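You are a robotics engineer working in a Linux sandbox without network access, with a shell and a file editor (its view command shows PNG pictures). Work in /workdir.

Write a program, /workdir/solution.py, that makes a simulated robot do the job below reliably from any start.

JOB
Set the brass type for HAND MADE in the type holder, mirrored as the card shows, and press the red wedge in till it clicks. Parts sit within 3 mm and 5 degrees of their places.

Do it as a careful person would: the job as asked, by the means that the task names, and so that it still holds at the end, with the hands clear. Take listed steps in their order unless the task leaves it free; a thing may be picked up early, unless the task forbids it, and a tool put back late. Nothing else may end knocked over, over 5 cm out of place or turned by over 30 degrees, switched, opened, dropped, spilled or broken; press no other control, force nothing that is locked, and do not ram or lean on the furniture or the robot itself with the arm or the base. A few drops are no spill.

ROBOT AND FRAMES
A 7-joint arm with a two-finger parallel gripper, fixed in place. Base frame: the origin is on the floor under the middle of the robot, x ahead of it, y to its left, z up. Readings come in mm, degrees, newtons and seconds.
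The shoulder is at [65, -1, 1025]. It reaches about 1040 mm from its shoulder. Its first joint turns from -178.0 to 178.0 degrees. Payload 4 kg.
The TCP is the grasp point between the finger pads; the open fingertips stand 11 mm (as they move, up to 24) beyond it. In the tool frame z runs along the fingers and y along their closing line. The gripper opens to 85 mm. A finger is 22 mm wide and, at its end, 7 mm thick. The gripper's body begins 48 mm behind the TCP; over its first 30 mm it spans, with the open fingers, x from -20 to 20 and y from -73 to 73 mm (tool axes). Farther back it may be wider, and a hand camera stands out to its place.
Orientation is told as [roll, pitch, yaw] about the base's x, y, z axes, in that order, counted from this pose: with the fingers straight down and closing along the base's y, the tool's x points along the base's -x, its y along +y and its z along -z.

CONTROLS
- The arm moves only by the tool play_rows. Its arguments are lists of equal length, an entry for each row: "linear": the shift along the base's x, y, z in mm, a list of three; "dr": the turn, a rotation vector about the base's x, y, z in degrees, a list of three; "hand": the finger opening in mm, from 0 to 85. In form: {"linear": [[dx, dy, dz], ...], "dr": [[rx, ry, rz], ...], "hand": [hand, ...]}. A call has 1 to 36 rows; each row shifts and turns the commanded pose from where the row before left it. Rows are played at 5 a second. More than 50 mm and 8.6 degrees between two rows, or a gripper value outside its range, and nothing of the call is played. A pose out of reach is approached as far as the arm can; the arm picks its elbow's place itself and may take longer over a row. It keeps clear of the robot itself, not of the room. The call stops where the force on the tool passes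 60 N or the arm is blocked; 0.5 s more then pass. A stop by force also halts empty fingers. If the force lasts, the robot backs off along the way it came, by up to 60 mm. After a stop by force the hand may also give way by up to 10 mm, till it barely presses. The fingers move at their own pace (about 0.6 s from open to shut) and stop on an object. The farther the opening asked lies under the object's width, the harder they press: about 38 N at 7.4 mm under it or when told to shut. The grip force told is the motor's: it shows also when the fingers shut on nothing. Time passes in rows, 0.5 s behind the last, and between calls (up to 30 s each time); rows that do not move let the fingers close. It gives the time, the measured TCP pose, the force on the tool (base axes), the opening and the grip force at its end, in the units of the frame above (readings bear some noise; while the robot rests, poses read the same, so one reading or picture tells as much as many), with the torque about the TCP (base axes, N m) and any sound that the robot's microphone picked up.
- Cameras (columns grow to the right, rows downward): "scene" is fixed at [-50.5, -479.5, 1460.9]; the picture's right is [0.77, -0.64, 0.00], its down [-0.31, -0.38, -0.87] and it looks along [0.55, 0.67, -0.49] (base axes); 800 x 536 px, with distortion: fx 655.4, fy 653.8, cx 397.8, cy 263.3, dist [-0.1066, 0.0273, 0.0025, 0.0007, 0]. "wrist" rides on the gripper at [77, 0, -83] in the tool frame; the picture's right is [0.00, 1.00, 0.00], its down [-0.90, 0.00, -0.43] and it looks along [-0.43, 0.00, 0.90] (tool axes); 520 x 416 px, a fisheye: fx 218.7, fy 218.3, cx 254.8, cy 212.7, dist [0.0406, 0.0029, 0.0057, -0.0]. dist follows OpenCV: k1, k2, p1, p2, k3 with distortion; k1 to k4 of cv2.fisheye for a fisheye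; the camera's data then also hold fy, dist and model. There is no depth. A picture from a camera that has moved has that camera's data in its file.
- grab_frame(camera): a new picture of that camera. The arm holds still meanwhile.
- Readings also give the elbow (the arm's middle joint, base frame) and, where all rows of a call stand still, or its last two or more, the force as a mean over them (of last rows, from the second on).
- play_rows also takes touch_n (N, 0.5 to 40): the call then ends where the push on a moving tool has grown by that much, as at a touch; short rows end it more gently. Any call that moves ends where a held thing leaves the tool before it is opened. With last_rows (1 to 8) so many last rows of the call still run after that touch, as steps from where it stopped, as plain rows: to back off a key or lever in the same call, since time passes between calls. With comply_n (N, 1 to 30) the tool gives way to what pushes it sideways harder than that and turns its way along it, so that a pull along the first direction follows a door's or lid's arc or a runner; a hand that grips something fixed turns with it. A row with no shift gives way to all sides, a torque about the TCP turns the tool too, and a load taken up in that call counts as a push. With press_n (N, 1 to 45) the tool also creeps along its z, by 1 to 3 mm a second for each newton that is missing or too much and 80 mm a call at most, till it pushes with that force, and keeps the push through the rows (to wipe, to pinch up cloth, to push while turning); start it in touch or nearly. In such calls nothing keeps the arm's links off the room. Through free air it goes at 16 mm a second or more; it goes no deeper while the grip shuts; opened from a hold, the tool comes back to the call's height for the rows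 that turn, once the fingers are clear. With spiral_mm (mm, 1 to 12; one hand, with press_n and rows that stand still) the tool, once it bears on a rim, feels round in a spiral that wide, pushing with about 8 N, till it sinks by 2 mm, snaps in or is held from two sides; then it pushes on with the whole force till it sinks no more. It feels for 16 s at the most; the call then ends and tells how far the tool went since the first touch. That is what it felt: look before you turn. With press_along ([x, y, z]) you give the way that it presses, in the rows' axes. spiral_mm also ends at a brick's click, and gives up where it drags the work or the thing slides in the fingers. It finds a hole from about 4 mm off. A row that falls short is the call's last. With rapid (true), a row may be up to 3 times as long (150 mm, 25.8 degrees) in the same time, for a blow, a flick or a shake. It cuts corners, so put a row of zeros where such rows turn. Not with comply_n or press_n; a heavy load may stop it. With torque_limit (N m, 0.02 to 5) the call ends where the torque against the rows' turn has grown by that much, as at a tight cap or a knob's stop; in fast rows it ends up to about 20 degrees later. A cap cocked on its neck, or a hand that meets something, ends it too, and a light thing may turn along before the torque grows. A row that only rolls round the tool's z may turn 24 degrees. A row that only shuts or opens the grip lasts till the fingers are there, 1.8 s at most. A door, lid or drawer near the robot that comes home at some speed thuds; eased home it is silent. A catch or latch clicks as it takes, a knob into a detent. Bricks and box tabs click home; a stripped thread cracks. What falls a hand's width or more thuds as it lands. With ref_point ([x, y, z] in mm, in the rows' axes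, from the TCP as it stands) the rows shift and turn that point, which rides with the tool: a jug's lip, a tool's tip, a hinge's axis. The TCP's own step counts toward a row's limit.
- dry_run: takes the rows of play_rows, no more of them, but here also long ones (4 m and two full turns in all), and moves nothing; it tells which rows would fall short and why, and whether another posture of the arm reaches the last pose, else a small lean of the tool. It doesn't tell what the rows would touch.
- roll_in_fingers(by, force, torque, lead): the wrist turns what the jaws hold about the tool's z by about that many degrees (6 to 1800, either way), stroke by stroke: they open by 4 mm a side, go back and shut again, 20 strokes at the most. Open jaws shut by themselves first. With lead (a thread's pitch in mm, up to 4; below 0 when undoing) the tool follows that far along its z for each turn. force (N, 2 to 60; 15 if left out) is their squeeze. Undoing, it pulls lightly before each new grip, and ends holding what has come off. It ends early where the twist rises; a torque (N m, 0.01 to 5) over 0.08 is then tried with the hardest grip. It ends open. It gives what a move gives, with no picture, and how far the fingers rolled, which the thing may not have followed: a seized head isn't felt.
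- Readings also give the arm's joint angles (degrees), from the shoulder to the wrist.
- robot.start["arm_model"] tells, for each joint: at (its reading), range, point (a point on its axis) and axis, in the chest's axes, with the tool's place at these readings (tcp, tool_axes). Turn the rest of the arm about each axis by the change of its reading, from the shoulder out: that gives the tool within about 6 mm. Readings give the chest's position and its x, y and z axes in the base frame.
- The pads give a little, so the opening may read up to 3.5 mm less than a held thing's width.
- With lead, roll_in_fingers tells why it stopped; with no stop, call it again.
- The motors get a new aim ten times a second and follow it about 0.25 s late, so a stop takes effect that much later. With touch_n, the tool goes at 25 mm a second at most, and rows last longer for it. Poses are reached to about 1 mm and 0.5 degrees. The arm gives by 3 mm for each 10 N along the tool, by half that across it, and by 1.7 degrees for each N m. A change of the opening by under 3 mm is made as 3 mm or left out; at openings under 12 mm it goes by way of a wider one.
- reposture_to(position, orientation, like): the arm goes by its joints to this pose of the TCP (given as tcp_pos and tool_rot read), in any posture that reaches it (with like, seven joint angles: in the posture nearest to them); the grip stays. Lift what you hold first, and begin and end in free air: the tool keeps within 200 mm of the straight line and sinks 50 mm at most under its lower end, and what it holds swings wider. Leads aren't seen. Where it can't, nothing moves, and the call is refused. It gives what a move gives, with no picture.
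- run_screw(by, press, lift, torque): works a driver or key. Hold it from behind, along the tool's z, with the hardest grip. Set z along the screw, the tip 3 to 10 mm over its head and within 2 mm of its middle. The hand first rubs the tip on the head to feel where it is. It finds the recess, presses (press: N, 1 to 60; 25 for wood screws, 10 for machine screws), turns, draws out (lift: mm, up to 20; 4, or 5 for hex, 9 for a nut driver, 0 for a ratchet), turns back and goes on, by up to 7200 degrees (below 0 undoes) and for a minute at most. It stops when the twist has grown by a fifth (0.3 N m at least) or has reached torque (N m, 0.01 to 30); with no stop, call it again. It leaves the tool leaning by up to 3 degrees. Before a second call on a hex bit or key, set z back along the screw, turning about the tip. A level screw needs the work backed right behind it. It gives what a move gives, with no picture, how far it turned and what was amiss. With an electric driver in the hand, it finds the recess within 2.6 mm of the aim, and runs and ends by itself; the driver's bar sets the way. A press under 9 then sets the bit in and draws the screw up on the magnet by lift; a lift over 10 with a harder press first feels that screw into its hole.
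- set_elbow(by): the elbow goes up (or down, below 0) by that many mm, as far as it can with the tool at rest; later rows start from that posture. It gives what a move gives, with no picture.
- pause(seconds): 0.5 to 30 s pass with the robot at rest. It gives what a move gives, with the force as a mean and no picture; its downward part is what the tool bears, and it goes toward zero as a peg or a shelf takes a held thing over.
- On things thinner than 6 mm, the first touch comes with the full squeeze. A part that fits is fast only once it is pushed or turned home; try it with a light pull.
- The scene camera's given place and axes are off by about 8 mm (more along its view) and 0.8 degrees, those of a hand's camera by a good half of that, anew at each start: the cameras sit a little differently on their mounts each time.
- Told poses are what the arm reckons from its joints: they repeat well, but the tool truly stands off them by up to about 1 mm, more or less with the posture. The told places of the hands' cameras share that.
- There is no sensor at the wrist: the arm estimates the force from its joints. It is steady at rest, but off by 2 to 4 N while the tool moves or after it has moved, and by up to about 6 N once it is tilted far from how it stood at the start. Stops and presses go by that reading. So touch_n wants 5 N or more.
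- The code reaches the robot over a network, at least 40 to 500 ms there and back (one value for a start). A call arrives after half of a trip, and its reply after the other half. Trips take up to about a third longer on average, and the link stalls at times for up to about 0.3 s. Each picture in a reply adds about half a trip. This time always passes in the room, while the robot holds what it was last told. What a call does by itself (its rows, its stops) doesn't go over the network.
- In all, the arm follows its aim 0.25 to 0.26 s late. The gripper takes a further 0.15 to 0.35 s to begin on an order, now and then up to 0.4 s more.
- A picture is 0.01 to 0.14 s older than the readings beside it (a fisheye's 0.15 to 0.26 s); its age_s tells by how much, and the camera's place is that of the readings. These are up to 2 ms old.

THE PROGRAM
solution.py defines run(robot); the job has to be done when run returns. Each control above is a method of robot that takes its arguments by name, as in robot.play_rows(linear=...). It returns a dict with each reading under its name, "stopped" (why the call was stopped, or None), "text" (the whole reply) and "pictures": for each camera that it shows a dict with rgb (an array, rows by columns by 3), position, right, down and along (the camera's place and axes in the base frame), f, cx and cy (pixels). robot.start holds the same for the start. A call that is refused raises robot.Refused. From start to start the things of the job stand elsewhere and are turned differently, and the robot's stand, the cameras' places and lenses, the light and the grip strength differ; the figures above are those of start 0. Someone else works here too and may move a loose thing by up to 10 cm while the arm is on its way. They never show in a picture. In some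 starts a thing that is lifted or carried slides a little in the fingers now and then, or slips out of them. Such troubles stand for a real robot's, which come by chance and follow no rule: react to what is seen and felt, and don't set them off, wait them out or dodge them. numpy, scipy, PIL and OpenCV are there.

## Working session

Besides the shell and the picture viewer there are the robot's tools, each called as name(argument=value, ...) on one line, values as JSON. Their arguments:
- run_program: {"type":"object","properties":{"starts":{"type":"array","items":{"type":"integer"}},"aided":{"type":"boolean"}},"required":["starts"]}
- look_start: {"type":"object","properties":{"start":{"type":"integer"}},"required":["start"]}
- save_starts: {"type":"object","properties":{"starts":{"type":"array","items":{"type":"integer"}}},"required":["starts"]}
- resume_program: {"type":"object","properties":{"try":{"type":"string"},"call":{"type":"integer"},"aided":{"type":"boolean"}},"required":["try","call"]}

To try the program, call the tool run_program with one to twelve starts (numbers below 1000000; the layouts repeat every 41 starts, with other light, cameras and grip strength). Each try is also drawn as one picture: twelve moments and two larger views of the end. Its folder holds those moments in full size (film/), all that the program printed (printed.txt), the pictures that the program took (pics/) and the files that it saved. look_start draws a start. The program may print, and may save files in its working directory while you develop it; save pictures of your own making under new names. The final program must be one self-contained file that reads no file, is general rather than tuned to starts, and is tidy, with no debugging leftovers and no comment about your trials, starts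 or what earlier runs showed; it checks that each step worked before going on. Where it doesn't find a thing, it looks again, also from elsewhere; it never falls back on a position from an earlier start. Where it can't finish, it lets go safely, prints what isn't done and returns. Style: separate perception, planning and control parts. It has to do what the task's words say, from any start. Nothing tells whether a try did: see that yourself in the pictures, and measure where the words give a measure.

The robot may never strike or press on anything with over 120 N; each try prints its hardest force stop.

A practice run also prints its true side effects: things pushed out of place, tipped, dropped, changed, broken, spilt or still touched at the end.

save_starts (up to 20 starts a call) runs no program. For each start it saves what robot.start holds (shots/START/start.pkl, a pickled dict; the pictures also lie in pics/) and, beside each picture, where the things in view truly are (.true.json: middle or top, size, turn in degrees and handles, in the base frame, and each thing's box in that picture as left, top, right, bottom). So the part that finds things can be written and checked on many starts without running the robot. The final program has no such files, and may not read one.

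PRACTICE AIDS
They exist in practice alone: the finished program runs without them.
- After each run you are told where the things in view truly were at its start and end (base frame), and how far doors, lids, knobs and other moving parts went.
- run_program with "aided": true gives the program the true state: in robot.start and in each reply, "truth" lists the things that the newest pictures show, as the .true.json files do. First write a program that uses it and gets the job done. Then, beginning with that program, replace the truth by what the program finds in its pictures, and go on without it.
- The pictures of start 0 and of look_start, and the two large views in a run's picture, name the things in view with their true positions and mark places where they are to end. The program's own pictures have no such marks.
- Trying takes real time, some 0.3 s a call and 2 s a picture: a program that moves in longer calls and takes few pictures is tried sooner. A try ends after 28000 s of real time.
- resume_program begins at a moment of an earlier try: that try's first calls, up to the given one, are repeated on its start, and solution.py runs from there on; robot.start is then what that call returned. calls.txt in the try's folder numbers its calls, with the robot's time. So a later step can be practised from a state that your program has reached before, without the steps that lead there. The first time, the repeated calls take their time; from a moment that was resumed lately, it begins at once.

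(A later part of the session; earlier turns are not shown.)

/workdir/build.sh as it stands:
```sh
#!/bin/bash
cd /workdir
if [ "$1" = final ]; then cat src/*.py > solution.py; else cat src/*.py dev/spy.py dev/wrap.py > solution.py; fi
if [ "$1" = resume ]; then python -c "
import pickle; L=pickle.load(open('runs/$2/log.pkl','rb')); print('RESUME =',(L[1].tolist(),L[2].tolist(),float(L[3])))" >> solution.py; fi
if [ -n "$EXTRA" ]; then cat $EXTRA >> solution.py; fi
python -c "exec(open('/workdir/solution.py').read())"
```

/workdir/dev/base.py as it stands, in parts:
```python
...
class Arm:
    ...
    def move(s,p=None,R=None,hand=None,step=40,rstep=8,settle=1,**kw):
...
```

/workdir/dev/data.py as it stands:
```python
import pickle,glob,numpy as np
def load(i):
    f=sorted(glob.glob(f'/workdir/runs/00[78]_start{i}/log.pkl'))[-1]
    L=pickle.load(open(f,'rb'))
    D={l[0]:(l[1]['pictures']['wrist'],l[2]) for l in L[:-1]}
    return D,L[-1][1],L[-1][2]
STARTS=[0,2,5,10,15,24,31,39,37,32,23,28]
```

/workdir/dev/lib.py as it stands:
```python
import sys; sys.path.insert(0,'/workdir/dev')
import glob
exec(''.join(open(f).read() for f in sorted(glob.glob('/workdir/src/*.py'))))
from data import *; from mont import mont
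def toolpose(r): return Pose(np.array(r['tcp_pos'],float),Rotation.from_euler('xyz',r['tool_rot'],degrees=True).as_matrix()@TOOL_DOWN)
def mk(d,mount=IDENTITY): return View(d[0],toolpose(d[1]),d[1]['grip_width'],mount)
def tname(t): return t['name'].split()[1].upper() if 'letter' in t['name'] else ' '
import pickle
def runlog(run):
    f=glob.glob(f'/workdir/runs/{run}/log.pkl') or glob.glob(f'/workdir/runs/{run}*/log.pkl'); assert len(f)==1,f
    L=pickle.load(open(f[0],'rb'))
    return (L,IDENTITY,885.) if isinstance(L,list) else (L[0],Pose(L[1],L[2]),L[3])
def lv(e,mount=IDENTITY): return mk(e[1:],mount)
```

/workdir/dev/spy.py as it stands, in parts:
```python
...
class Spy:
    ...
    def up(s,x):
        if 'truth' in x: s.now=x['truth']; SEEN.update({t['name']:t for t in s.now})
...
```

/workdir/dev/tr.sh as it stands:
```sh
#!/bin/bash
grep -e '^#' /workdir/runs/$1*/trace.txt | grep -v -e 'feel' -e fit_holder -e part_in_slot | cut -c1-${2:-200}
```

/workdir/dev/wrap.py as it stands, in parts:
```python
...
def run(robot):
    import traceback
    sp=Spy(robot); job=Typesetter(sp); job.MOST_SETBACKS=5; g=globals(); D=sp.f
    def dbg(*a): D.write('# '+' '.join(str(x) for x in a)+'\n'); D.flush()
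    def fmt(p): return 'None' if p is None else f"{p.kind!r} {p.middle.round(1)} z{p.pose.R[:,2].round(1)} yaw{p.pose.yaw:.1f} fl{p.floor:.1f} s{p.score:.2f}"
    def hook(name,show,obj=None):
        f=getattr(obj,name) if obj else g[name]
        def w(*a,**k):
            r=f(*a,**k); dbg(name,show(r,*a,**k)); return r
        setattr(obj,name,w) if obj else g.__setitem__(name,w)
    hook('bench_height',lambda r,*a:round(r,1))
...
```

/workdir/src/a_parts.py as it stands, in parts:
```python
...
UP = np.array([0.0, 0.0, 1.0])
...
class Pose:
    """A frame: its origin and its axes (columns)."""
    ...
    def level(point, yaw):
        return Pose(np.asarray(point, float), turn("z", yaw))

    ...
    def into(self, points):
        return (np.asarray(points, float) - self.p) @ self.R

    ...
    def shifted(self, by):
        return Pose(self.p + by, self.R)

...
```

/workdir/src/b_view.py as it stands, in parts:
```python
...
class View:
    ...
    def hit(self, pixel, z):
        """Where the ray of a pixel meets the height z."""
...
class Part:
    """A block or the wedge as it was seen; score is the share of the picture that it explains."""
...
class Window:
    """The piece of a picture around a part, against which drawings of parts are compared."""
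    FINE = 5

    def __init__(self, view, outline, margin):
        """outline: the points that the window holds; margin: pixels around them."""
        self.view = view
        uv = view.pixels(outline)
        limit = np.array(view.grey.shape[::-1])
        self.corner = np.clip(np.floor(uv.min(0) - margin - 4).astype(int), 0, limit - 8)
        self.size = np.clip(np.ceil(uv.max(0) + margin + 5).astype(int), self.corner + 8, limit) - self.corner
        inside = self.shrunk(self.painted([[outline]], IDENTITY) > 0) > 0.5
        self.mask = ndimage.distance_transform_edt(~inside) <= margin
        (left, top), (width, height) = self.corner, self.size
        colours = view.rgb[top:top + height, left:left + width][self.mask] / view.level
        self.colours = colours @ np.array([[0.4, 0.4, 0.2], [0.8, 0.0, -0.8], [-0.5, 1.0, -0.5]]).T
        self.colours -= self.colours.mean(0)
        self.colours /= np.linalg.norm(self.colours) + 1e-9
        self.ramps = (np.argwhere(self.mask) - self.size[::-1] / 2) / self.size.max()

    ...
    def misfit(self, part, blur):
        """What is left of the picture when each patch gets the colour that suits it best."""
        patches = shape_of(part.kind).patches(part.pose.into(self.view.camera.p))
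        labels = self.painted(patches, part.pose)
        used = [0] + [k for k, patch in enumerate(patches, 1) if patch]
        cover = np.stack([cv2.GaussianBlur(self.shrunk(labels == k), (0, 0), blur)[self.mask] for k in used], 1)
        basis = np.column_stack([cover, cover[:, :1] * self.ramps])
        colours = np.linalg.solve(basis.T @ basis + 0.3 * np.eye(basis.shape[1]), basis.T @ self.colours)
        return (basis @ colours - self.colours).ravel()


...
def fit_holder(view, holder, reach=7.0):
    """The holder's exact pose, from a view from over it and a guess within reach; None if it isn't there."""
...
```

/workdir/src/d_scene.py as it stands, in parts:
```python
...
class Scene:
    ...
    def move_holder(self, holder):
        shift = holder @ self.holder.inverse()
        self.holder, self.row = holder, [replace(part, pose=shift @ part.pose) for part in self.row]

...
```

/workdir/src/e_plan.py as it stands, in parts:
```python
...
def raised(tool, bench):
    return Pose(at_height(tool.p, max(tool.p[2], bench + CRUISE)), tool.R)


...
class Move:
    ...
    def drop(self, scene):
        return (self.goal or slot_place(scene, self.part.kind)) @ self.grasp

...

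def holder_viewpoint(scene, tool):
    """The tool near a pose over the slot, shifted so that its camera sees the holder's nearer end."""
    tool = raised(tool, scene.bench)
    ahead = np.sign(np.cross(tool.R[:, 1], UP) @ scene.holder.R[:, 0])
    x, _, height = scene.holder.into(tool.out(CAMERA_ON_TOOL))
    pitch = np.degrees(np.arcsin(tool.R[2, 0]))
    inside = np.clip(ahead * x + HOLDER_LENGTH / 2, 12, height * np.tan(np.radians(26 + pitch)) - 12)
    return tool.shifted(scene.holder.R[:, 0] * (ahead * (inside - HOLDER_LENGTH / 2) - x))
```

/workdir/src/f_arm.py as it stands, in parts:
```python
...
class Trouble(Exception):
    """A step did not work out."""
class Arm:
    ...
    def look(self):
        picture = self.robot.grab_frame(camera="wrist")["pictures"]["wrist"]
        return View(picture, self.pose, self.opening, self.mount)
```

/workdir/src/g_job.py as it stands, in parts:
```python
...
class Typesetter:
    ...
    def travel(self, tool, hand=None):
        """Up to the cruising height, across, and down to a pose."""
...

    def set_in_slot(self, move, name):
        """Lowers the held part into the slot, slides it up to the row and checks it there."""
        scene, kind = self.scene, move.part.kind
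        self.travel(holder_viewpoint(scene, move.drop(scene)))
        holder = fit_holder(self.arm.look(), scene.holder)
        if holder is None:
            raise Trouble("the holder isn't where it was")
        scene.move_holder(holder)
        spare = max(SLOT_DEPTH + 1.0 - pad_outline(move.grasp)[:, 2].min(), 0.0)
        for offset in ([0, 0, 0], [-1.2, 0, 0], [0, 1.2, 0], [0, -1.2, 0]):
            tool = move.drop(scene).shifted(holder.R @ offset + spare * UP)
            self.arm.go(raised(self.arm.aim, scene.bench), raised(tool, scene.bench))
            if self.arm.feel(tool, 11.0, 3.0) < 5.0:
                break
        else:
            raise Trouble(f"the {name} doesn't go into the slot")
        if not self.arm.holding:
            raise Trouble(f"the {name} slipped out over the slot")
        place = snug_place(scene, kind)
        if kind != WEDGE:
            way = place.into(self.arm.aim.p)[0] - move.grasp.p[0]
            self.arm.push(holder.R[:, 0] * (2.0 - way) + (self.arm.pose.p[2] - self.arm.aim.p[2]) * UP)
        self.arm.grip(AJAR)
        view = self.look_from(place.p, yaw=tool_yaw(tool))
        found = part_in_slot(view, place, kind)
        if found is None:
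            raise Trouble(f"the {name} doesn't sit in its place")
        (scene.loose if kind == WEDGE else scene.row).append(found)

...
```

View /workdir/pics/m.png

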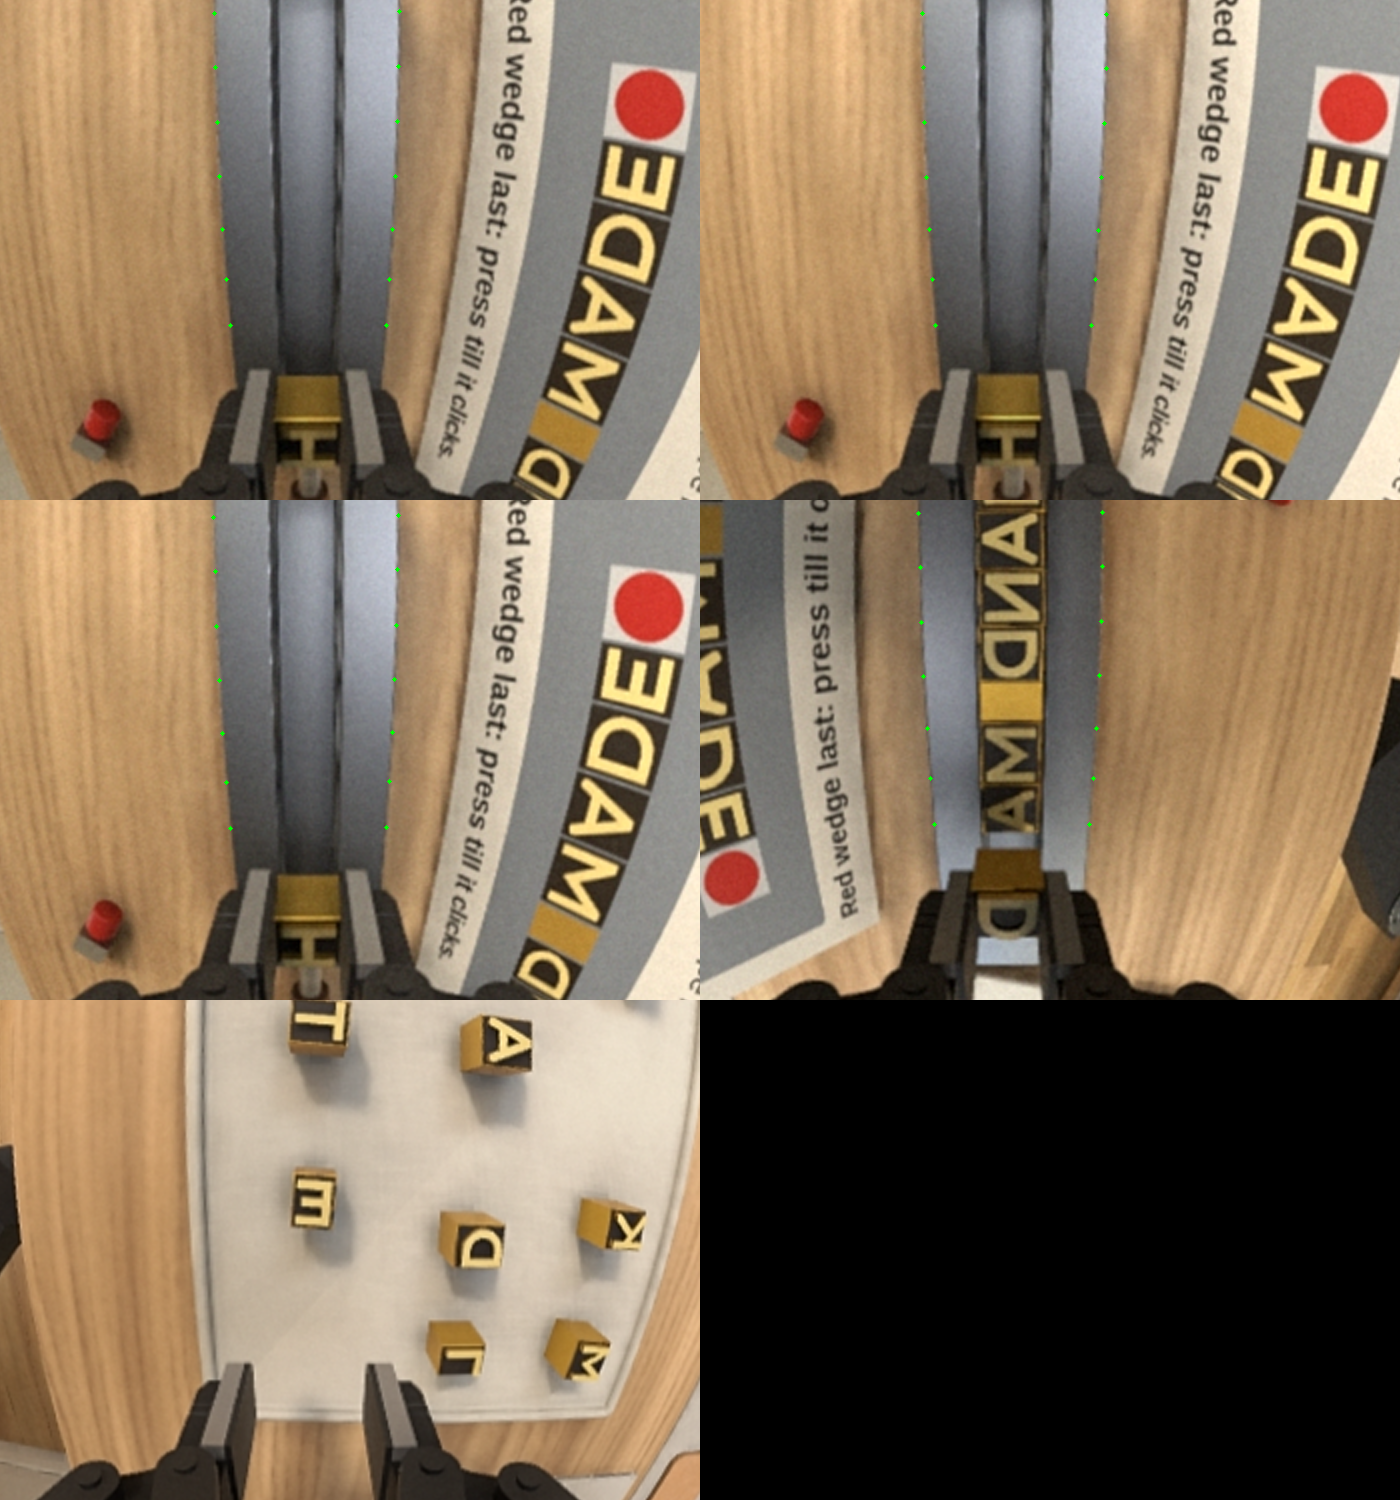

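```bash
cd /workdir && cat > dev/t10.py <<'E'
from lib import *
import re
for run in sorted(glob.glob('/workdir/runs/021_*'))+glob.glob('/workdir/runs/019_start13')+glob.glob('/workdir/runs/*_start5')[-1:]+glob.glob('/workdir/runs/*_start32')[-1:]:
    L,m,b=runlog(run.split('/')[-1]); v=lv(L[0],m)
    ray=v.tool.R.T@(v.hit([v.centre[0],3],885)-v.camera.p)
    out=[];emp=[]
    lines=open(run+'/trace.txt').read().split('\n'); pic=None
    for l in lines:
        if ' picture ' in l: pic=int(l.split()[2])
        if l.startswith('# pick'):
            k=re.match(r"# pick \(\"'(.*?)' \[(.*?)\]",l); p=np.array(k[2].split(),float); v=lv(L[pic],m)
            for q,o in ((p,out),(p+25*v.tool.R[:,0]+25*v.tool.R[:,1],emp)):
                part=Part(k[1],Pose.level(q-11*UP,0)); w=Window(v,part.corners,3); (l0,t),(wd,h)=w.corner,w.size
                c=v.rgb[t:t+h,l0:l0+wd][w.mask]/v.level@np.array([[0.4, 0.4, 0.2], [0.8, 0.0, -0.8], [-0.5, 1.0, -0.5]]).T
                o.append(np.sqrt(((c-c.mean(0))**2).sum(1).mean()))
    print(run[-8:],'f',v.focal.round(),'ahead',round(np.degrees(np.arctan2(ray[0],ray[2])),1),'cam',v.tool.into(v.camera.p).round(),'parts',np.sort(out)[[0,1,-1]].round(2),'empty',np.percentile(emp,[0,50,75]).round(2))
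E
python dev/t10.py
```

```text
_start42 f [219. 218.] ahead 26.9 cam [ 76.  -3. -81.] parts [0.23 0.28 0.57] empty [0.04 0.06 0.08]
_start47 f [219. 218.] ahead 27.1 cam [ 71.   1. -81.] parts [0.23 0.25 0.45] empty [0.04 0.07 0.08]
_start49 f [219. 218.] ahead 27.4 cam [ 78.   0. -83.] parts [0.23 0.26 0.64] empty [0.04 0.06 0.08]
_start55 f [219. 218.] ahead 27.6 cam [ 79.   2. -94.] parts [0.23 0.23 0.36] empty [0.04 0.07 0.13]
_start69 f [219. 218.] ahead 27.1 cam [ 74.  -0. -75.] parts [0.22 0.27 0.7 ] empty [0.04 0.08 0.14]
_start71 f [219. 218.] ahead 27.8 cam [ 76.  -4. -96.] parts [0.22 0.24 0.53] empty [0.02 0.06 0.09]
_start76 f [219. 218.] ahead 27.6 cam [ 68.   2. -73.] parts [0.23 0.28 0.31] empty [0.04 0.06 0.06]
_start77 f [219. 218.] ahead 27.7 cam [ 74.   2. -84.] parts [0.23 0.23 0.41] empty [0.04 0.07 0.09]
_start13 f [219. 218.] ahead 27.1 cam [ 74.   1. -79.] parts [0.2  0.25 0.51] empty [0.06 0.07 0.08]
7_start5 f [219. 218.] ahead 27.2 cam [ 76.  -1. -89.] parts [0.25 0.31 0.66] empty [0.05 0.11 0.12]Traceback (most recent call last):
  File "/workdir/dev/t10.py", line 4, in <module>
    L,m,b=runlog(run.split('/')[-1]); v=lv(L[0],m)
                                        ~~^^^^^^^^
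  File "/workdir/dev/lib.py", line 13, in lv
    def lv(e,mount=IDENTITY): return mk(e[1:],mount)
                                     ~~^^^^^^^^^^^^^
  File "/workdir/dev/lib.py", line 6, in mk
    def mk(d,mount=IDENTITY): return View(d[0],toolpose(d[1]),d[1]['grip_width'],mount)
                                     ~~~~^^^^^^^^^^^^^^^^^^^^^^^^^^^^^^^^^^^^^^^^^^^^^^
  File "<string>", line 183, in __init__
KeyError: 'right'
```

```bash
cd /workdir && cat > dev/ed.py <<'E'
def sub(p,old,new):
    p='/workdir/'+p; s=open(p).read(); assert s.count(old)==1,(p,old,s.count(old)); open(p,'w').write(s.replace(old,new))
def cut(p,a,b,new):
    p='/workdir/'+p; s=open(p).read(); i=s.index(a); j=s.index(b,i) if b else len(s); open(p,'w').write(s[:i]+new+s[j:])
E
PYTHONPATH=dev python - <<'E'
from ed import *
P='src/b_view.py'
sub(P,'''    FINE = 5
''','''    FINE, LEAST_CONTRAST = 5, 0.13
''')
sub(P,'''        self.colours /= np.linalg.norm(self.colours) + 1e-9
''','''        self.colours /= max(np.linalg.norm(self.colours), self.LEAST_CONTRAST * np.sqrt(len(colours)))
        self.dullness = np.sqrt(max(1 - np.sum(self.colours ** 2), 0))      # no part explains a bare spot
''')
sub(P,"return (basis @ colours - self.colours).ravel()","return np.append(basis @ colours - self.colours, self.dullness)")
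P='src/e_plan.py'
sub(P,'''def holder_viewpoint(scene, tool):
    """The tool near a pose over the slot, shifted so that its camera sees the holder's nearer end."""
    tool = raised(tool, scene.bench)
''','''def holder_viewpoint(scene, tool):
    """The tool near a pose over the slot, shifted so that its camera sees the holder's end ahead of it."""
''')
sub(P,"np.radians(26 + pitch)","np.radians(21 + pitch)")
P='src/g_job.py'
cut(P,'''        self.travel(holder_viewpoint(''','''        spare = max(''','''        holder = self.check_holder(raised(move.drop(scene), self.bench))
''')
sub(P,'''    def set_in_slot(self''','''    def check_holder(self, tool):
        """Measures the holder anew from about a pose over it, and if need be from higher up."""
        for lift in (0, 30):
            self.travel(holder_viewpoint(self.scene, tool.shifted(lift * UP)))
            holder = fit_holder(self.arm.look(), self.scene.holder)
            if holder:
                self.scene.move_holder(holder)
                return holder
        raise Trouble("the holder isn't where it was")

    def set_in_slot(self''')
E
sed -i 's/job.MOST_SETBACKS=5/job.MOST_SETBACKS=8/' dev/wrap.py; ./build.sh; python -c "print([(n%41) for n in (117,85,86,89,91,94,98,99)])"
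```

```text
[35, 3, 4, 7, 9, 12, 16, 17]
```

run_program(starts=[76,85,86,89,91,94,98,99])

```text
start 76: the program ran to its end; ended at 374 s after 227 calls; force stops 0; side effects: none; picture: runs/022_start76/film.png
truly, at the start (base frame, mm): type holder middle [468.0, 336.0, 903.0], turned -43.0 degrees; letter h type block middle [239.0, 518.0, 902.0], turned -54.0 degrees; letter a type block middle [133.0, 578.0, 902.0], turned 127.0 degrees; letter n type block middle [257.0, 594.0, 902.0], turned -61.0 degrees; letter d type block middle [222.0, 442.0, 902.0], turned -55.0 degrees; blank type block middle [180.0, 609.0, 900.0], turned -52.0 degrees; letter m type block middle [316.0, 503.0, 902.0], turned -60.0 degrees; letter a type block middle [210.0, 563.0, 902.0], turned -53.0 degrees; letter d type block middle [227.0, 639.0, 902.0], turned 120.0 degrees; letter e type block middle [192.0, 487.0, 902.0], turned 31.0 degrees; locking wedge middle [432.0, 226.0, 893.0], turned 103.0 degrees; setting card middle [563.0, 394.0, 945.0], turned -45.0 degrees; letter l type block middle [269.0, 473.0, 902.0], turned 125.0 degrees
truly, at the end (base frame, mm): type holder middle [468.0, 336.0, 903.0], turned -43.0 degrees; letter h type block middle [479.0, 326.0, 923.0], turned -43.0 degrees; letter a type block middle [412.0, 388.0, 923.0], turned -43.0 degrees; letter n type block middle [456.0, 347.0, 923.0], turned -43.0 degrees; letter d type block middle [445.0, 357.0, 923.0], turned -43.0 degrees; blank type block middle [435.0, 366.0, 921.0], turned -43.0 degrees; letter m type block middle [425.0, 376.0, 923.0], turned -43.0 degrees; letter a type block middle [467.0, 337.0, 923.0], turned -43.0 degrees; letter d type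 block middle [400.0, 398.0, 923.0], turned -43.0 degrees; letter e type block middle [390.0, 407.0, 923.0], turned -43.0 degrees; locking wedge middle [378.0, 418.0, 927.0], turned -42.0 degrees; letter l type block middle [269.0, 473.0, 902.0], turned 125.0 degrees; letter k type block middle [286.0, 549.0, 902.0], turned -53.0 degrees; type tray middle [224.0, 541.0, 889.0], turned -57.0 degrees; setting card middle [563.0, 394.0, 945.0], turned -45.0 degrees; letter t type block middle [163.0, 533.0, 902.0], turned -60.0 degrees
truly, parts that move: gauge lift key slides from 0 (shut) to 16 (open) mm: -0 at the start, -0 to -0 on the way, -0 at the end; burnisher switch turns from 0 (shut) to 50 (open) degrees: -0 at the start, -0 to -0 on the way, -0 at the end; gauge foot slides from 0 (shut) to 16 (open) mm: -0 at the start, -0 to -0 on the way, -0 at the end
[c226] The type is set and the wedge has clicked in.

start 85: the program ran to its end; ended at 521 s after 247 calls; force stops 0; side effects: none; picture: runs/022_start85/film.png
truly, at the start (base frame, mm): type holder middle [469.0, 258.0, 903.0], turned -48.0 degrees; letter h type block middle [227.0, 473.0, 902.0], turned -40.0 degrees; letter a type block middle [110.0, 505.0, 902.0], turned 141.0 degrees; letter n type block middle [226.0, 551.0, 902.0], turned -47.0 degrees; letter d type block middle [229.0, 395.0, 902.0], turned -41.0 degrees; blank type block middle [148.0, 546.0, 900.0], turned -38.0 degrees; letter m type block middle [305.0, 478.0, 902.0], turned -46.0 degrees; letter a type block middle [188.0, 510.0, 902.0], turned -39.0 degrees; letter d type block middle [186.0, 587.0, 902.0], turned 134.0 degrees; letter e type block middle [189.0, 432.0, 902.0],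 turned 45.0 degrees; locking wedge middle [438.0, 194.0, 893.0], turned -175.0 degrees; letter l type block middle [267.0, 436.0, 902.0], turned 139.0 degrees; letter t type block middle [150.0, 468.0, 902.0], turned -46.0 degrees; type tray middle [208.0, 491.0, 889.0], turned -43.0 degrees; letter k type block middle [265.0, 514.0, 902.0], turned -39.0 degrees; setting card middle [563.0, 323.0, 945.0], turned -45.0 degrees
truly, at the end (base frame, mm): type holder middle [469.0, 258.0, 903.0], turned -48.0 degrees; letter h type block middle [479.0, 247.0, 923.0], turned -48.0 degrees; letter a type block middle [468.0, 259.0, 923.0], turned -48.0 degrees; letter n type block middle [458.0, 270.0, 923.0], turned -48.0 degrees; letter d type block middle [448.0, 281.0, 923.0], turned -48.0 degrees; blank type block middle [439.0, 291.0, 921.0], turned -48.0 degrees; letter m type block middle [430.0, 302.0, 923.0], turned -48.0 degrees; letter a type block middle [418.0, 315.0, 923.0], turned -48.0 degrees; letter d type block middle [408.0, 326.0, 923.0], turned -48.0 degrees; letter e type block middle [398.0, 336.0, 923.0], turned -48.0 degrees; locking wedge middle [388.0, 348.0, 927.0], turned 132.0 degrees; letter l type block middle [267.0, 436.0, 902.0], turned 139.0 degrees; setting card middle [563.0, 323.0, 945.0], turned -45.0 degrees; letter t type block middle [150.0, 468.0, 902.0], turned -46.0 degrees; type tray middle [208.0, 491.0, 889.0], turned -43.0 degrees; letter k type block middle [265.0, 514.0, 902.0], turned -39.0 degrees
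truly, parts that move: gauge lift key slides from 0 (shut) to 16 (open) mm: -0 at the start, -0 to -0 on the way, -0 at the end; burnisher switch turns from 0 (shut) to 50 (open) degrees: -0 at the start, -0 to -0 on the way, -0 at the end; gauge foot slides from 0 (shut) to 16 (open) mm: -0 at the start, -0 to -0 on the way, -0 at the end; burnishing wheel turns from 0 (shut) to 360 (open) degrees: 0 at the start, 0 to 0 on the way, 0 at the end
[c246] The type is set and the wedge has clicked in.

start 86: the program ran to its end; ended at 569 s after 339 calls; force stops 0; side effects: none; picture: runs/022_start86/film.png
truly, at the start (base frame, mm): type holder middle [459.0, 340.0, 903.0], turned -45.0 degrees; letter h type block middle [249.0, 556.0, 902.0], turned -18.0 degrees; letter a type block middle [128.0, 543.0, 902.0], turned 163.0 degrees; letter n type block middle [219.0, 628.0, 902.0], turned -25.0 degrees; letter d type block middle [279.0, 484.0, 902.0], turned -19.0 degrees; blank type block middle [149.0, 595.0, 900.0], turned -16.0 degrees; letter m type block middle [320.0, 589.0, 902.0], turned -24.0 degrees; letter a type block middle [199.0, 576.0, 902.0], turned -17.0 degrees; letter d type block middle [169.0, 647.0, 902.0], turned 156.0 degrees; letter e type block middle [229.0, 504.0, 902.0], turned 67.0 degrees; locking wedge middle [322.0, 340.0, 893.0], turned 32.0 degrees; letter t type block middle [179.0, 523.0, 902.0], turned -24.0 degrees; type tray middle [224.0, 566.0, 889.0], turned -21.0 degrees; letter l type block middle [300.0, 536.0, 902.0], turned 161.0 degrees; letter k type block middle [270.0, 608.0, 902.0], turned -17.0 degrees
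truly, at the end (base frame, mm): type holder middle [459.0, 340.0, 903.0], turned -45.0 degrees; letter h type block middle [469.0, 330.0, 923.0], turned -45.0 degrees; letter a type block middle [459.0, 341.0, 923.0], turned -45.0 degrees; letter n type block middle [448.0, 352.0, 923.0], turned -45.0 degrees; letter d type block middle [437.0, 363.0, 923.0], turned -45.0 degrees; blank type block middle [428.0, 372.0, 921.0], turned -45.0 degrees; letter m type block middle [418.0, 382.0, 923.0], turned -45.0 degrees; letter a type block middle [406.0, 394.0, 923.0], turned -45.0 degrees; letter d type block middle [395.0, 405.0, 923.0], turned -45.0 degrees; letter e type block middle [385.0, 415.0, 923.0], turned -46.0 degrees; locking wedge middle [374.0, 427.0, 927.0], turned -46.0 degrees; letter l type block middle [300.0, 536.0, 902.0], turned 161.0 degrees; letter t type block middle [179.0, 523.0, 902.0], turned -24.0 degrees; setting card middle [563.0, 394.0, 945.0], turned -45.0 degrees; type tray middle [224.0, 566.0, 889.0], turned -21.0 degrees; letter k type block middle [270.0, 608.0, 902.0], turned -17.0 degrees
truly, parts that move: gauge lift key slides from 0 (shut) to 16 (open) mm: -0 at the start, -0 to -0 on the way, -0 at the end; burnisher switch turns from 0 (shut) to 50 (open) degrees: -0 at the start, -0 to -0 on the way, -0 at the end; burnishing wheel turns from 0 (shut) to 360 (open) degrees: 0 at the start, 0 to 0 on the way, 0 at the end; gauge foot slides from 0 (shut) to 16 (open) mm: -0 at the start, -0 to -0 on the way, -0 at the end
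[c62] Setback: the letter A isn't where it was.
[c202] Setback: the letter E doesn't sit in its place.
[c338] The type is set and the wedge has clicked in.

start 89: the program ran to its end; ended at 392 s after 226 calls; force stops 0; side effects: none; picture: runs/022_start89/film.png
truly, at the start (base frame, mm): type holder middle [448.0, 320.0, 903.0], turned -57.0 degrees; letter h type block middle [258.0, 568.0, 902.0], turned -43.0 degrees; letter a type block middle [143.0, 607.0, 902.0], turned 138.0 degrees; letter n type block middle [261.0, 646.0, 902.0], turned -50.0 degrees; letter d type block middle [255.0, 491.0, 902.0], turned -44.0 degrees; blank type block middle [183.0, 646.0, 900.0], turned -41.0 degrees; letter m type block middle [336.0, 569.0, 902.0], turned -49.0 degrees; letter a type block middle [220.0, 607.0, 902.0], turned -42.0 degrees; letter d type block middle [223.0, 685.0, 902.0], turned 131.0 degrees; letter e type block middle [218.0, 530.0, 902.0], turned 42.0 degrees; locking wedge middle [296.0, 338.0, 893.0], turned -92.0 degrees; letter t type block middle [180.0, 568.0, 902.0], turned -49.0 degrees; type tray middle [239.0, 588.0, 889.0], turned -46.0 degrees; letter l type block middle [296.0, 530.0, 902.0], turned 136.0 degrees
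truly, at the end (base frame, mm): type holder middle [448.0, 320.0, 903.0], turned -57.0 degrees; letter h type block middle [456.0, 308.0, 923.0], turned -57.0 degrees; letter a type block middle [448.0, 321.0, 923.0], turned -57.0 degrees; letter n type block middle [439.0, 334.0, 923.0], turned -57.0 degrees; letter d type block middle [431.0, 346.0, 923.0], turned -57.0 degrees; blank type block middle [424.0, 357.0, 921.0], turned -57.0 degrees; letter m type block middle [416.0, 369.0, 923.0], turned -57.0 degrees; letter a type block middle [407.0, 383.0, 923.0], turned -57.0 degrees; letter d type block middle [398.0, 396.0, 923.0], turned -57.0 degrees; letter e type block middle [390.0, 408.0, 923.0], turned -57.0 degrees; locking wedge middle [381.0, 421.0, 927.0], turned -57.0 degrees; letter l type block middle [296.0, 530.0, 902.0], turned 136.0 degrees; letter t type block middle [180.0, 568.0, 902.0], turned -49.0 degrees; type tray middle [239.0, 588.0, 889.0], turned -46.0 degrees; letter k type block middle [298.0, 607.0, 902.0], turned -42.0 degrees; setting card middle [588.0, 449.0, 945.0], turned -45.0 degrees
truly, parts that move: gauge lift key slides from 0 (shut) to 16 (open) mm: -0 at the start, -0 to -0 on the way, -0 at the end; burnisher switch turns from 0 (shut) to 50 (open) degrees: -0 at the start, -0 to -0 on the way, -0 at the end; gauge foot slides from 0 (shut) to 16 (open) mm: -0 at the start, -0 to -0 on the way, -0 at the end
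[c225] The type is set and the wedge has clicked in.

start 91: the program ran to its end; ended at 461 s after 227 calls; force stops 0; side effects: none; picture: runs/022_start91/film.png
truly, at the start (base frame, mm): type holder middle [586.0, 288.0, 903.0], turned -44.0 degrees; letter h type block middle [304.0, 496.0, 902.0], turned -41.0 degrees; letter a type block middle [188.0, 531.0, 902.0], turned 140.0 degrees; letter n type block middle [304.0, 573.0, 902.0], turned -48.0 degrees; letter d type block middle [304.0, 418.0, 902.0], turned -42.0 degrees; blank type block middle [227.0, 571.0, 900.0], turned -39.0 degrees; letter m type block middle [382.0, 498.0, 902.0], turned -47.0 degrees; letter a type block middle [265.0, 533.0, 902.0], turned -40.0 degrees; letter d type block middle [266.0, 611.0, 902.0], turned 133.0 degrees; letter e type block middle [265.0, 455.0, 902.0], turned 44.0 degrees; locking wedge middle [378.0, 326.0, 893.0], turned 136.0 degrees; letter l type block middle [343.0, 458.0, 902.0], turned 138.0 degrees; letter t type block middle [226.0, 493.0, 902.0], turned -47.0 degrees; type tray middle [285.0, 514.0, 889.0], turned -44.0 degrees; letter k type block middle [343.0, 536.0, 902.0], turned -40.0 degrees
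truly, at the end (base frame, mm): type holder middle [586.0, 288.0, 903.0], turned -44.0 degrees; letter h type block middle [596.0, 278.0, 923.0], turned -44.0 degrees; letter a type block middle [585.0, 288.0, 923.0], turned -44.0 degrees; letter n type block middle [574.0, 300.0, 923.0], turned -44.0 degrees; letter d type block middle [563.0, 310.0, 923.0], turned -44.0 degrees; blank type block middle [554.0, 319.0, 921.0], turned -44.0 degrees; letter m type block middle [544.0, 329.0, 923.0], turned -44.0 degrees; letter a type block middle [531.0, 341.0, 923.0], turned -44.0 degrees; letter d type block middle [520.0, 352.0, 923.0], turned -44.0 degrees; letter e type block middle [510.0, 362.0, 923.0], turned -44.0 degrees; locking wedge middle [499.0, 373.0, 927.0], turned -44.0 degrees; letter l type block middle [343.0, 458.0, 902.0], turned 138.0 degrees; setting card middle [661.0, 368.0, 945.0], turned -46.0 degrees; letter k type block middle [343.0, 536.0, 902.0], turned -40.0 degrees; letter t type block middle [226.0, 493.0, 902.0], turned -47.0 degrees; type tray middle [285.0, 514.0, 889.0], turned -44.0 degrees
truly, parts that move: gauge lift key slides from 0 (shut) to 16 (open) mm: -0 at the start, -0 to -0 on the way, -0 at the end; gauge foot slides from 0 (shut) to 16 (open) mm: -0 at the start, -0 to -0 on the way, -0 at the end; burnisher switch turns from 0 (shut) to 50 (open) degrees: -0 at the start, -0 to -0 on the way, -0 at the end; burnishing wheel turns from 0 (shut) to 360 (open) degrees: 0 at the start, 0 to 0 on the way, 0 at the end; top drawer slides from 0 (shut) to 475 (open) mm: 0 at the start, 0 to 0 on the way, 0 at the end
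[c226] The type is set and the wedge has clicked in.

start 94: the program ran to its end; ended at 439 s after 229 calls; force stops 0; side effects: none; picture: runs/022_start94/film.png
truly, at the start (base frame, mm): type holder middle [514.0, -94.0, 903.0], turned -96.0 degrees; letter h type block middle [532.0, 285.0, 902.0], turned -96.0 degrees; letter a type block middle [494.0, 401.0, 902.0], turned 85.0 degrees; letter n type block middle [596.0, 330.0, 902.0], turned -103.0 degrees; letter d type block middle [468.0, 241.0, 902.0], turned -97.0 degrees; blank type block middle [549.0, 392.0, 900.0], turned -94.0 degrees; letter m type block middle [578.0, 223.0, 902.0], turned -102.0 degrees; letter a type block middle [540.0, 339.0, 902.0], turned -95.0 degrees; letter d type block middle [604.0, 383.0, 902.0], turned 78.0 degrees; letter e type block middle [476.0, 294.0, 902.0], turned -11.0 degrees; locking wedge middle [429.0, -87.0, 893.0], turned 80.0 degrees; letter l type block middle [523.0, 232.0, 902.0], turned 83.0 degrees; letter t type block middle [485.0, 348.0, 902.0], turned -102.0 degrees; letter k type block middle [587.0, 277.0, 902.0], turned -95.0 degrees; type tray middle [536.0, 312.0, 889.0], turned -99.0 degrees; setting card middle [627.0, -70.0, 945.0], turned -90.0 degrees
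truly, at the end (base frame, mm): type holder middle [514.0, -94.0, 903.0], turned -96.0 degrees; letter h type block middle [512.0, -108.0, 923.0], turned -96.0 degrees; letter a type block middle [522.0, -18.0, 923.0], turned -96.0 degrees; letter n type block middle [516.0, -77.0, 923.0], turned -96.0 degrees; letter d type block middle [518.0, -62.0, 923.0], turned -96.0 degrees; blank type block middle [519.0, -49.0, 921.0], turned -96.0 degrees; letter m type block middle [520.0, -35.0, 923.0], turned -96.0 degrees; letter a type block middle [514.0, -93.0, 923.0], turned -96.0 degrees; letter d type block middle [523.0, -3.0, 923.0], turned -96.0 degrees; letter e type block middle [525.0, 12.0, 923.0], turned -96.0 degrees; locking wedge middle [527.0, 27.0, 927.0], turned -96.0 degrees; setting card middle [627.0, -70.0, 945.0], turned -90.0 degrees; letter l type block middle [523.0, 232.0, 902.0], turned 83.0 degrees; letter k type block middle [587.0, 277.0, 902.0], turned -95.0 degrees; type tray middle [536.0, 312.0, 889.0], turned -99.0 degrees; letter t type block middle [485.0, 348.0, 902.0], turned -102.0 degrees
truly, parts that move: gauge lift key slides from 0 (shut) to 16 (open) mm: -0 at the start, -0 to -0 on the way, -0 at the end; burnisher switch turns from 0 (shut) to 50 (open) degrees: -0 at the start, -0 to -0 on the way, -0 at the end; burnishing wheel turns from 0 (shut) to 360 (open) degrees: 0 at the start, 0 to 0 on the way, 0 at the end; hot stamping press ram slides from 0 (shut) to 65 (open) mm: -0 at the start, -0 to -0 on the way, -0 at the end; gauge foot slides from 0 (shut) to 16 (open) mm: -0 at the start, -0 to -0 on the way, -0 at the end
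[c228] The type is set and the wedge has clicked in.

start 98: the program ran to its end; ended at 439 s after 227 calls; force stops 0; side effects: none; picture: runs/022_start98/film.png
truly, at the start (base frame, mm): type holder middle [382.0, 314.0, 903.0], turned -43.0 degrees; letter h type block middle [188.0, 546.0, 902.0], turned -37.0 degrees; letter a type block middle [69.0, 573.0, 902.0], turned 144.0 degrees; letter n type block middle [183.0, 624.0, 902.0], turned -44.0 degrees; letter d type block middle [194.0, 469.0, 902.0], turned -38.0 degrees; blank type block middle [105.0, 616.0, 900.0], turned -35.0 degrees; letter m type block middle [266.0, 554.0, 902.0], turned -43.0 degrees; letter a type block middle [147.0, 581.0, 902.0], turned -36.0 degrees; letter d type block middle [141.0, 658.0, 902.0], turned 137.0 degrees; letter e type block middle [152.0, 503.0, 902.0], turned 48.0 degrees; locking wedge middle [337.0, 203.0, 893.0], turned 71.0 degrees; setting card middle [493.0, 394.0, 945.0], turned -45.0 degrees
truly, at the end (base frame, mm): type holder middle [382.0, 314.0, 903.0], turned -43.0 degrees; letter h type block middle [393.0, 304.0, 923.0], turned -43.0 degrees; letter a type block middle [382.0, 315.0, 923.0], turned -43.0 degrees; letter n type block middle [371.0, 326.0, 923.0], turned -43.0 degrees; letter d type block middle [359.0, 336.0, 923.0], turned -43.0 degrees; blank type block middle [350.0, 345.0, 921.0], turned -43.0 degrees; letter m type block middle [339.0, 355.0, 923.0], turned -43.0 degrees; letter a type block middle [327.0, 366.0, 923.0], turned -43.0 degrees; letter d type block middle [316.0, 377.0, 923.0], turned -43.0 degrees; letter e type block middle [306.0, 387.0, 923.0], turned -43.0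 degrees; locking wedge middle [294.0, 398.0, 927.0], turned -43.0 degrees; letter l type block middle [230.0, 511.0, 902.0], turned 142.0 degrees; letter t type block middle [111.0, 538.0, 902.0], turned -43.0 degrees; setting card middle [493.0, 394.0, 945.0], turned -45.0 degrees; type tray middle [167.0, 564.0, 889.0], turned -40.0 degrees; letter k type block middle [224.0, 589.0, 902.0], turned -36.0 degrees
truly, parts that move: burnisher switch turns from 0 (shut) to 50 (open) degrees: -0 at the start, -0 to -0 on the way, -0 at the end; burnishing wheel turns from 0 (shut) to 360 (open) degrees: 0 at the start, 0 to 0 on the way, 0 at the end; gauge foot slides from 0 (shut) to 16 (open) mm: -0 at the start, -0 to -0 on the way, -0 at the end; gauge lift key slides from 0 (shut) to 16 (open) mm: -0 at the start, -0 to -0 on the way, -0 at the end
[c226] The type is set and the wedge has clicked in.

start 99: the program ran to its end; ended at 390 s after 225 calls; force stops 0; side effects: none; picture: runs/022_start99/film.png
truly, at the start (base frame, mm): type holder middle [461.0, 248.0, 903.0], turned -54.0 degrees; letter h type block middle [246.0, 447.0, 902.0], turned -30.0 degrees; letter a type block middle [125.0, 460.0, 902.0], turned 151.0 degrees; letter n type block middle [231.0, 524.0, 902.0], turned -37.0 degrees; letter d type block middle [261.0, 371.0, 902.0], turned -31.0 degrees; blank type block middle [156.0, 506.0, 900.0], turned -28.0 degrees; letter m type block middle [322.0, 465.0, 902.0], turned -36.0 degrees; letter a type block middle [201.0, 477.0, 902.0], turned -29.0 degrees; letter d type block middle [186.0, 553.0, 902.0], turned 144.0 degrees; letter e type block middle [215.0, 400.0, 902.0], turned 55.0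 degrees; locking wedge middle [373.0, 158.0, 893.0], turned -35.0 degrees; letter l type block middle [291.0, 418.0, 902.0], turned 149.0 degrees; letter t type block middle [170.0, 430.0, 902.0], turned -36.0 degrees; type tray middle [223.0, 462.0, 889.0], turned -33.0 degrees; letter k type block middle [277.0, 494.0, 902.0], turned -29.0 degrees; setting card middle [563.0, 323.0, 945.0], turned -45.0 degrees
truly, at the end (base frame, mm): type holder middle [461.0, 248.0, 903.0], turned -54.0 degrees; letter h type block middle [469.0, 236.0, 923.0], turned -54.0 degrees; letter a type block middle [460.0, 249.0, 923.0], turned -54.0 degrees; letter n type block middle [451.0, 261.0, 923.0], turned -54.0 degrees; letter d type block middle [442.0, 273.0, 923.0], turned -54.0 degrees; blank type block middle [435.0, 284.0, 921.0], turned -54.0 degrees; letter m type block middle [426.0, 296.0, 923.0], turned -54.0 degrees; letter a type block middle [416.0, 309.0, 923.0], turned -54.0 degrees; letter d type block middle [407.0, 322.0, 923.0], turned -54.0 degrees; letter e type block middle [398.0, 333.0, 923.0], turned -54.0 degrees; locking wedge middle [389.0, 346.0, 927.0], turned -54.0 degrees; letter l type block middle [291.0, 418.0, 902.0], turned 149.0 degrees; letter t type block middle [170.0, 430.0, 902.0], turned -36.0 degrees; type tray middle [223.0, 462.0, 889.0], turned -33.0 degrees; letter k type block middle [277.0, 494.0, 902.0], turned -29.0 degrees; setting card middle [563.0, 323.0, 945.0], turned -45.0 degrees
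truly, parts that move: gauge lift key slides from 0 (shut) to 16 (open) mm: -0 at the start, -0 to -0 on the way, -0 at the end; burnisher switch turns from 0 (shut) to 50 (open) degrees: -0 at the start, -0 to -0 on the way, -0 at the end; gauge foot slides from 0 (shut) to 16 (open) mm: -0 at the start, -0 to -0 on the way, -0 at the end
[c224] The type is set and the wedge has clicked in.
```

```bash
cd /workdir && dev/tr.sh 022_start85 170 | tail -9; echo; grep -B16 "doesn't sit" runs/022_start86/trace.txt | sed 's/joint angles: [^]]*]//; s/moment: [^]]*];//' | cut -c1-290; dev/tr.sh 022_start86 170 | tail -18
```

```text
# pick ("'E' [189.9 432.2 902. ] z[0. 0. 1.] yaw45.6 fl890.5 s0.90", 'd', array([0. , 0.1, 0. ]), 'slot', 'pitch', 0, 'w', 16.8)
# pick ("'wedge' [438.  193.9 893.5] z[-1.  -0.1  0. ] yaw5.2 fl885.5 s0.82", 'd', array([0.6, 0.3, 0. ]), array([438., 213., 893.]), 'pitch', 10, 'w', 16.8)
# inspect (array([433., 198., 893.]), 'wedge', "'wedge' [432.8 198.3 893.5] z[-0.3 -1.   0. ] yaw72.0 fl885.5 s0.91")
# pick ("'wedge' [432.8 199.2 893.5] z[-0.3 -1.   0. ] yaw72.1 fl885.5 s0.92", 'd', array([0. , 0.9, 0. ]), array([422., 222., 893.]), 'pitch', 20, 'w', 16.8)
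# inspect (array([424., 207., 893.]), 'wedge', "'wedge' [424.2 205.6 893.5] z[ 0.1 -1.   0. ] yaw96.9 fl885.5 s0.93")
# pick ("'wedge' [423.7 206.5 893.5] z[ 0.1 -1.   0. ] yaw95.6 fl885.5 s0.93", 'd', array([-0.4,  0.9,  0. ]), array([424., 207., 885.]), 'pitch', 50, 'w', 17.3)
# inspect (array([424., 207., 901.]), 'wedge', "'wedge' [422.9 207.5 901. ] z[0. 0. 1.] yaw6.8 fl885.5 s0.85")
# pick ("'wedge' [422.6 207.9 901. ] z[0. 0. 1.] yaw97.6 fl885.5 s0.88", 'd', array([-0.3,  0.4,  0. ]), 'slot', 'pitch', 0, 'w', 16.8)
# PRINT The type is set and the wedge has clicked in.

192 play_rows go<pick<w<advance n2 d[ -0.7  -0.2 -12.2] r[ 0.  0. -0.] h32 {} | clock: 313.8; tcp_pos: [226.1, 498.0, 950.1]; tool_rot: [-0.1, -0.1, -113.8]; ft_force: [1.4, -0.2, 1.1];  grip_width: 31.8; grip_force: 0.1; 
193 play_rows feel<w<pick<w n8 d[  0.1   0.2 -28.2] r[0. 0. 0.] h32 {'touch_n': 9.0} | clock: 316.0; tcp_pos: [226.0, 498.4, 921.2]; tool_rot: [-0.1, -0.1, -113.8]; ft_force: [1.3, 0.8, 1.0];  grip_width: 31.8; grip_force: 0.0; 
# feel -0.5
194 play_rows grip<pick<w<advance n3 d[0. 0. 0.] r[0. 0. 0.] h0 {} | clock: 317.6; tcp_pos: [226.0, 498.4, 921.6]; tool_rot: [-0.1, 0.0, -113.8]; ft_force: [1.3, 0.9, 1.4]; mean force: [1.35, 0.88, 1.22];  grip_width: 16.6; grip_force: 32.3; 
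# pick ("'E' [228.4 503.4 901.7] z[0. 0. 1.] yaw66.7 fl890.2 s0.94", 'd', array([-0.3, -0.4,  0. ]), 'slot', 'pitch', 0, 'w', 16.6)
195 play_rows go<travel<check_holder<set_in_slot n20 d[ 177.5 -102.5   55.4] r[   0.    0. -112.] h0 {} | clock: 322.2; tcp_pos: [403.5, 396.2, 977.1]; tool_rot: [0.0, 0.1, 134.3]; ft_force: [0.9, 0.5, -1.4]; mean force: [0.96, 0.51, -1.33];  grip_width: 16.6; grip_force: 33.3; 
196 picture 59 look<check_holder<set_in_slot<advance
# fit_holder (array([420.77, 378.19, 921.16]), -45.35, 'moved', array([-0.04, -0.36,  0.  ]))
197 play_rows go<set_in_slot<advance n4 d[-25.6  25.3   0. ] r[ 0.  0. -0.] h0 {} | clock: 323.9; tcp_pos: [377.4, 422.3, 977.1]; tool_rot: [0.0, 0.1, 134.4]; ft_force: [1.1, 0.2, -0.2];  grip_width: 16.6; grip_force: 33.0; 
198 play_rows feel<w<set_in_slot<advance n11 d[  0.3  -0.4 -30.9] r[0. 0. 0.] h0 {'touch_n': 11.0} | clock: 326.7; tcp_pos: [378.3, 422.1, 946.1]; tool_rot: [0.0, 0.1, 134.4]; ft_force: [0.7, 0.1, 0.3];  grip_width: 16.6; grip_force: 32.9; 
# feel -0.1
199 play_rows push<set_in_slot<advance n5 d[ 3.9 -3.9 -0.1] r[0. 0. 0.] h0 {} | clock: 328.3; tcp_pos: [380.5, 419.1, 946.5]; tool_rot: [-0.1, -0.1, 134.4]; ft_force: [-0.8, 2.9, -0.2]; mean force: [-0.71, 2.88, -0.16];  grip_width: 16.6; grip_force: 32.5; 
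200 play_rows grip<set_in_slot<advance n3 d[-1.4  1.6  0.4] r[0. 0. 0.] h32 {} | clock: 329.5; tcp_pos: [380.3, 419.7, 946.6]; tool_rot: [-0.1, -0.1, 134.4]; ft_force: [0.9, 0.4, -0.1]; mean force: [0.63, 0.71, -0.11];  grip_width: 31.8; grip_force: 0.1; 
201 play_rows go<travel<look_from<set_in_slot n5 d[-50.2  50.7  30.7] r[0. 0. 0.] h32 {} | clock: 331.1; tcp_pos: [329.8, 469.7, 977.6]; tool_rot: [-0.1, -0.1, 134.4]; ft_force: [2.2, 0.3, 0.3]; mean force: [1.74, 0.59, 0.33];  grip_width: 31.8; grip_force: 0.1; 
202 picture 60 look<look_from<set_in_slot<advance
# part_in_slot ('E', None)
# PRINT Setback: the letter E doesn't sit in its place.
# pick ("'A' [198.4 575.8 901.7] z[0. 0. 1.] yaw-17.8 fl890.2 s0.94", 'd', array([-0. ,  0.4,  0. ]), 'slot', 'pitch', 0, 'w', 17.0)
# pick ("'D' [168.4 647.4 901.7] z[0. 0. 1.] yaw155.1 fl890.2 s0.94", 'd', array([0. , 0.6, 0. ]), 'slot', 'pitch', 0, 'w', 16.6)
# pick ("'E' [228.4 503.4 901.7] z[0. 0. 1.] yaw66.7 fl890.2 s0.94", 'd', array([-0.3, -0.4,  0. ]), 'slot', 'pitch', 0, 'w', 16.6)
# PRINT Setback: the letter E doesn't sit in its place.
# inspect (array([382., 417., 929.]), 'E', "'E' [377.9 421.9 917.7] z[-0.7  0.7  0. ] yaw-44.2 fl911.2 s0.85")
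# inspect (array([327., 345., 895.]), 'wedge', "'wedge' [321.5 340.8 893.2] z[0.8 0.5 0. ] yaw-147.2 fl885.2 s0.89")
# take_stock (8, "'T' [178.5 523.5 901.7] z[0. 0. 1.] yaw-24.4 fl890.2 s0.96; 'K' [269.4 607.9 901.7] z[0. 0. 1.] yaw-17.4 fl890.2 s0.93; 'L' [299.4 536.5 901.7] z[0. 0. 
# pick ("'E' [377.5 421.7 917.7] z[-0.7  0.7  0. ] yaw-44.0 fl911.2 s0.78", 'd', array([-0.4, -0.2,  0. ]), array([273., 500., 897.]), 'pitch', 0, 'w', 17.0)
# inspect (array([277., 490., 897.]), 'E', "'E' [276.6 489.4 896.7] z[ 0.3 -0.9  0. ] yaw110.5 fl890.2 s0.93")
# pick ("'E' [276.3 489.5 896.7] z[ 0.3 -0.9  0. ] yaw110.0 fl890.2 s0.91", 'd', array([-0.3,  0.1,  0. ]), array([277., 490., 890.]), 'pitch', 50, 'w', 17.0)
# inspect (array([277., 490., 902.]), 'E', "'E' [277.8 489.2 901.7] z[0. 0. 1.] yaw-68.5 fl890.2 s0.93")
# pick ("'E' [278.1 489.2 901.7] z[0. 0. 1.] yaw-68.5 fl890.2 s0.87", 'd', array([ 0.3, -0. ,  0. ]), 'slot', 'pitch', 0, 'w', 16.6)
# pick ("'wedge' [321.6 340.7 893.2] z[0.8 0.6 0. ] yaw-146.4 fl885.2 s0.85", 'd', array([ 0.1, -0.1,  0. ]), array([267., 492., 898.]), 'pitch', 0, 'w', 17.0)
# inspect (array([273., 477., 898.]), 'wedge', "'wedge' [271.8 477.8 898.2] z[ 0.4 -0.9  0. ] yaw111.3 fl890.2 s0.92")
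# pick ("'wedge' [271.4 478.3 898.2] z[ 0.3 -0.9  0. ] yaw109.9 fl890.2 s0.96", 'd', array([-0.4,  0.5,  0. ]), array([273., 477., 890.]), 'pitch', 50, 'w', 17.0)
# inspect (array([273., 477., 906.]), 'wedge', "'wedge' [272.  476.7 905.7] z[0. 0. 1.] yaw24.9 fl890.2 s0.88")
# pick ("'wedge' [271.9 478.1 905.7] z[-0. -0.  1.] yaw-69.0 fl890.2 s0.89", 'd', array([-0.2,  1.4,  0. ]), 'slot', 'pitch', 0, 'w', 16.6)
# PRINT The type is set and the wedge has clicked in.
```

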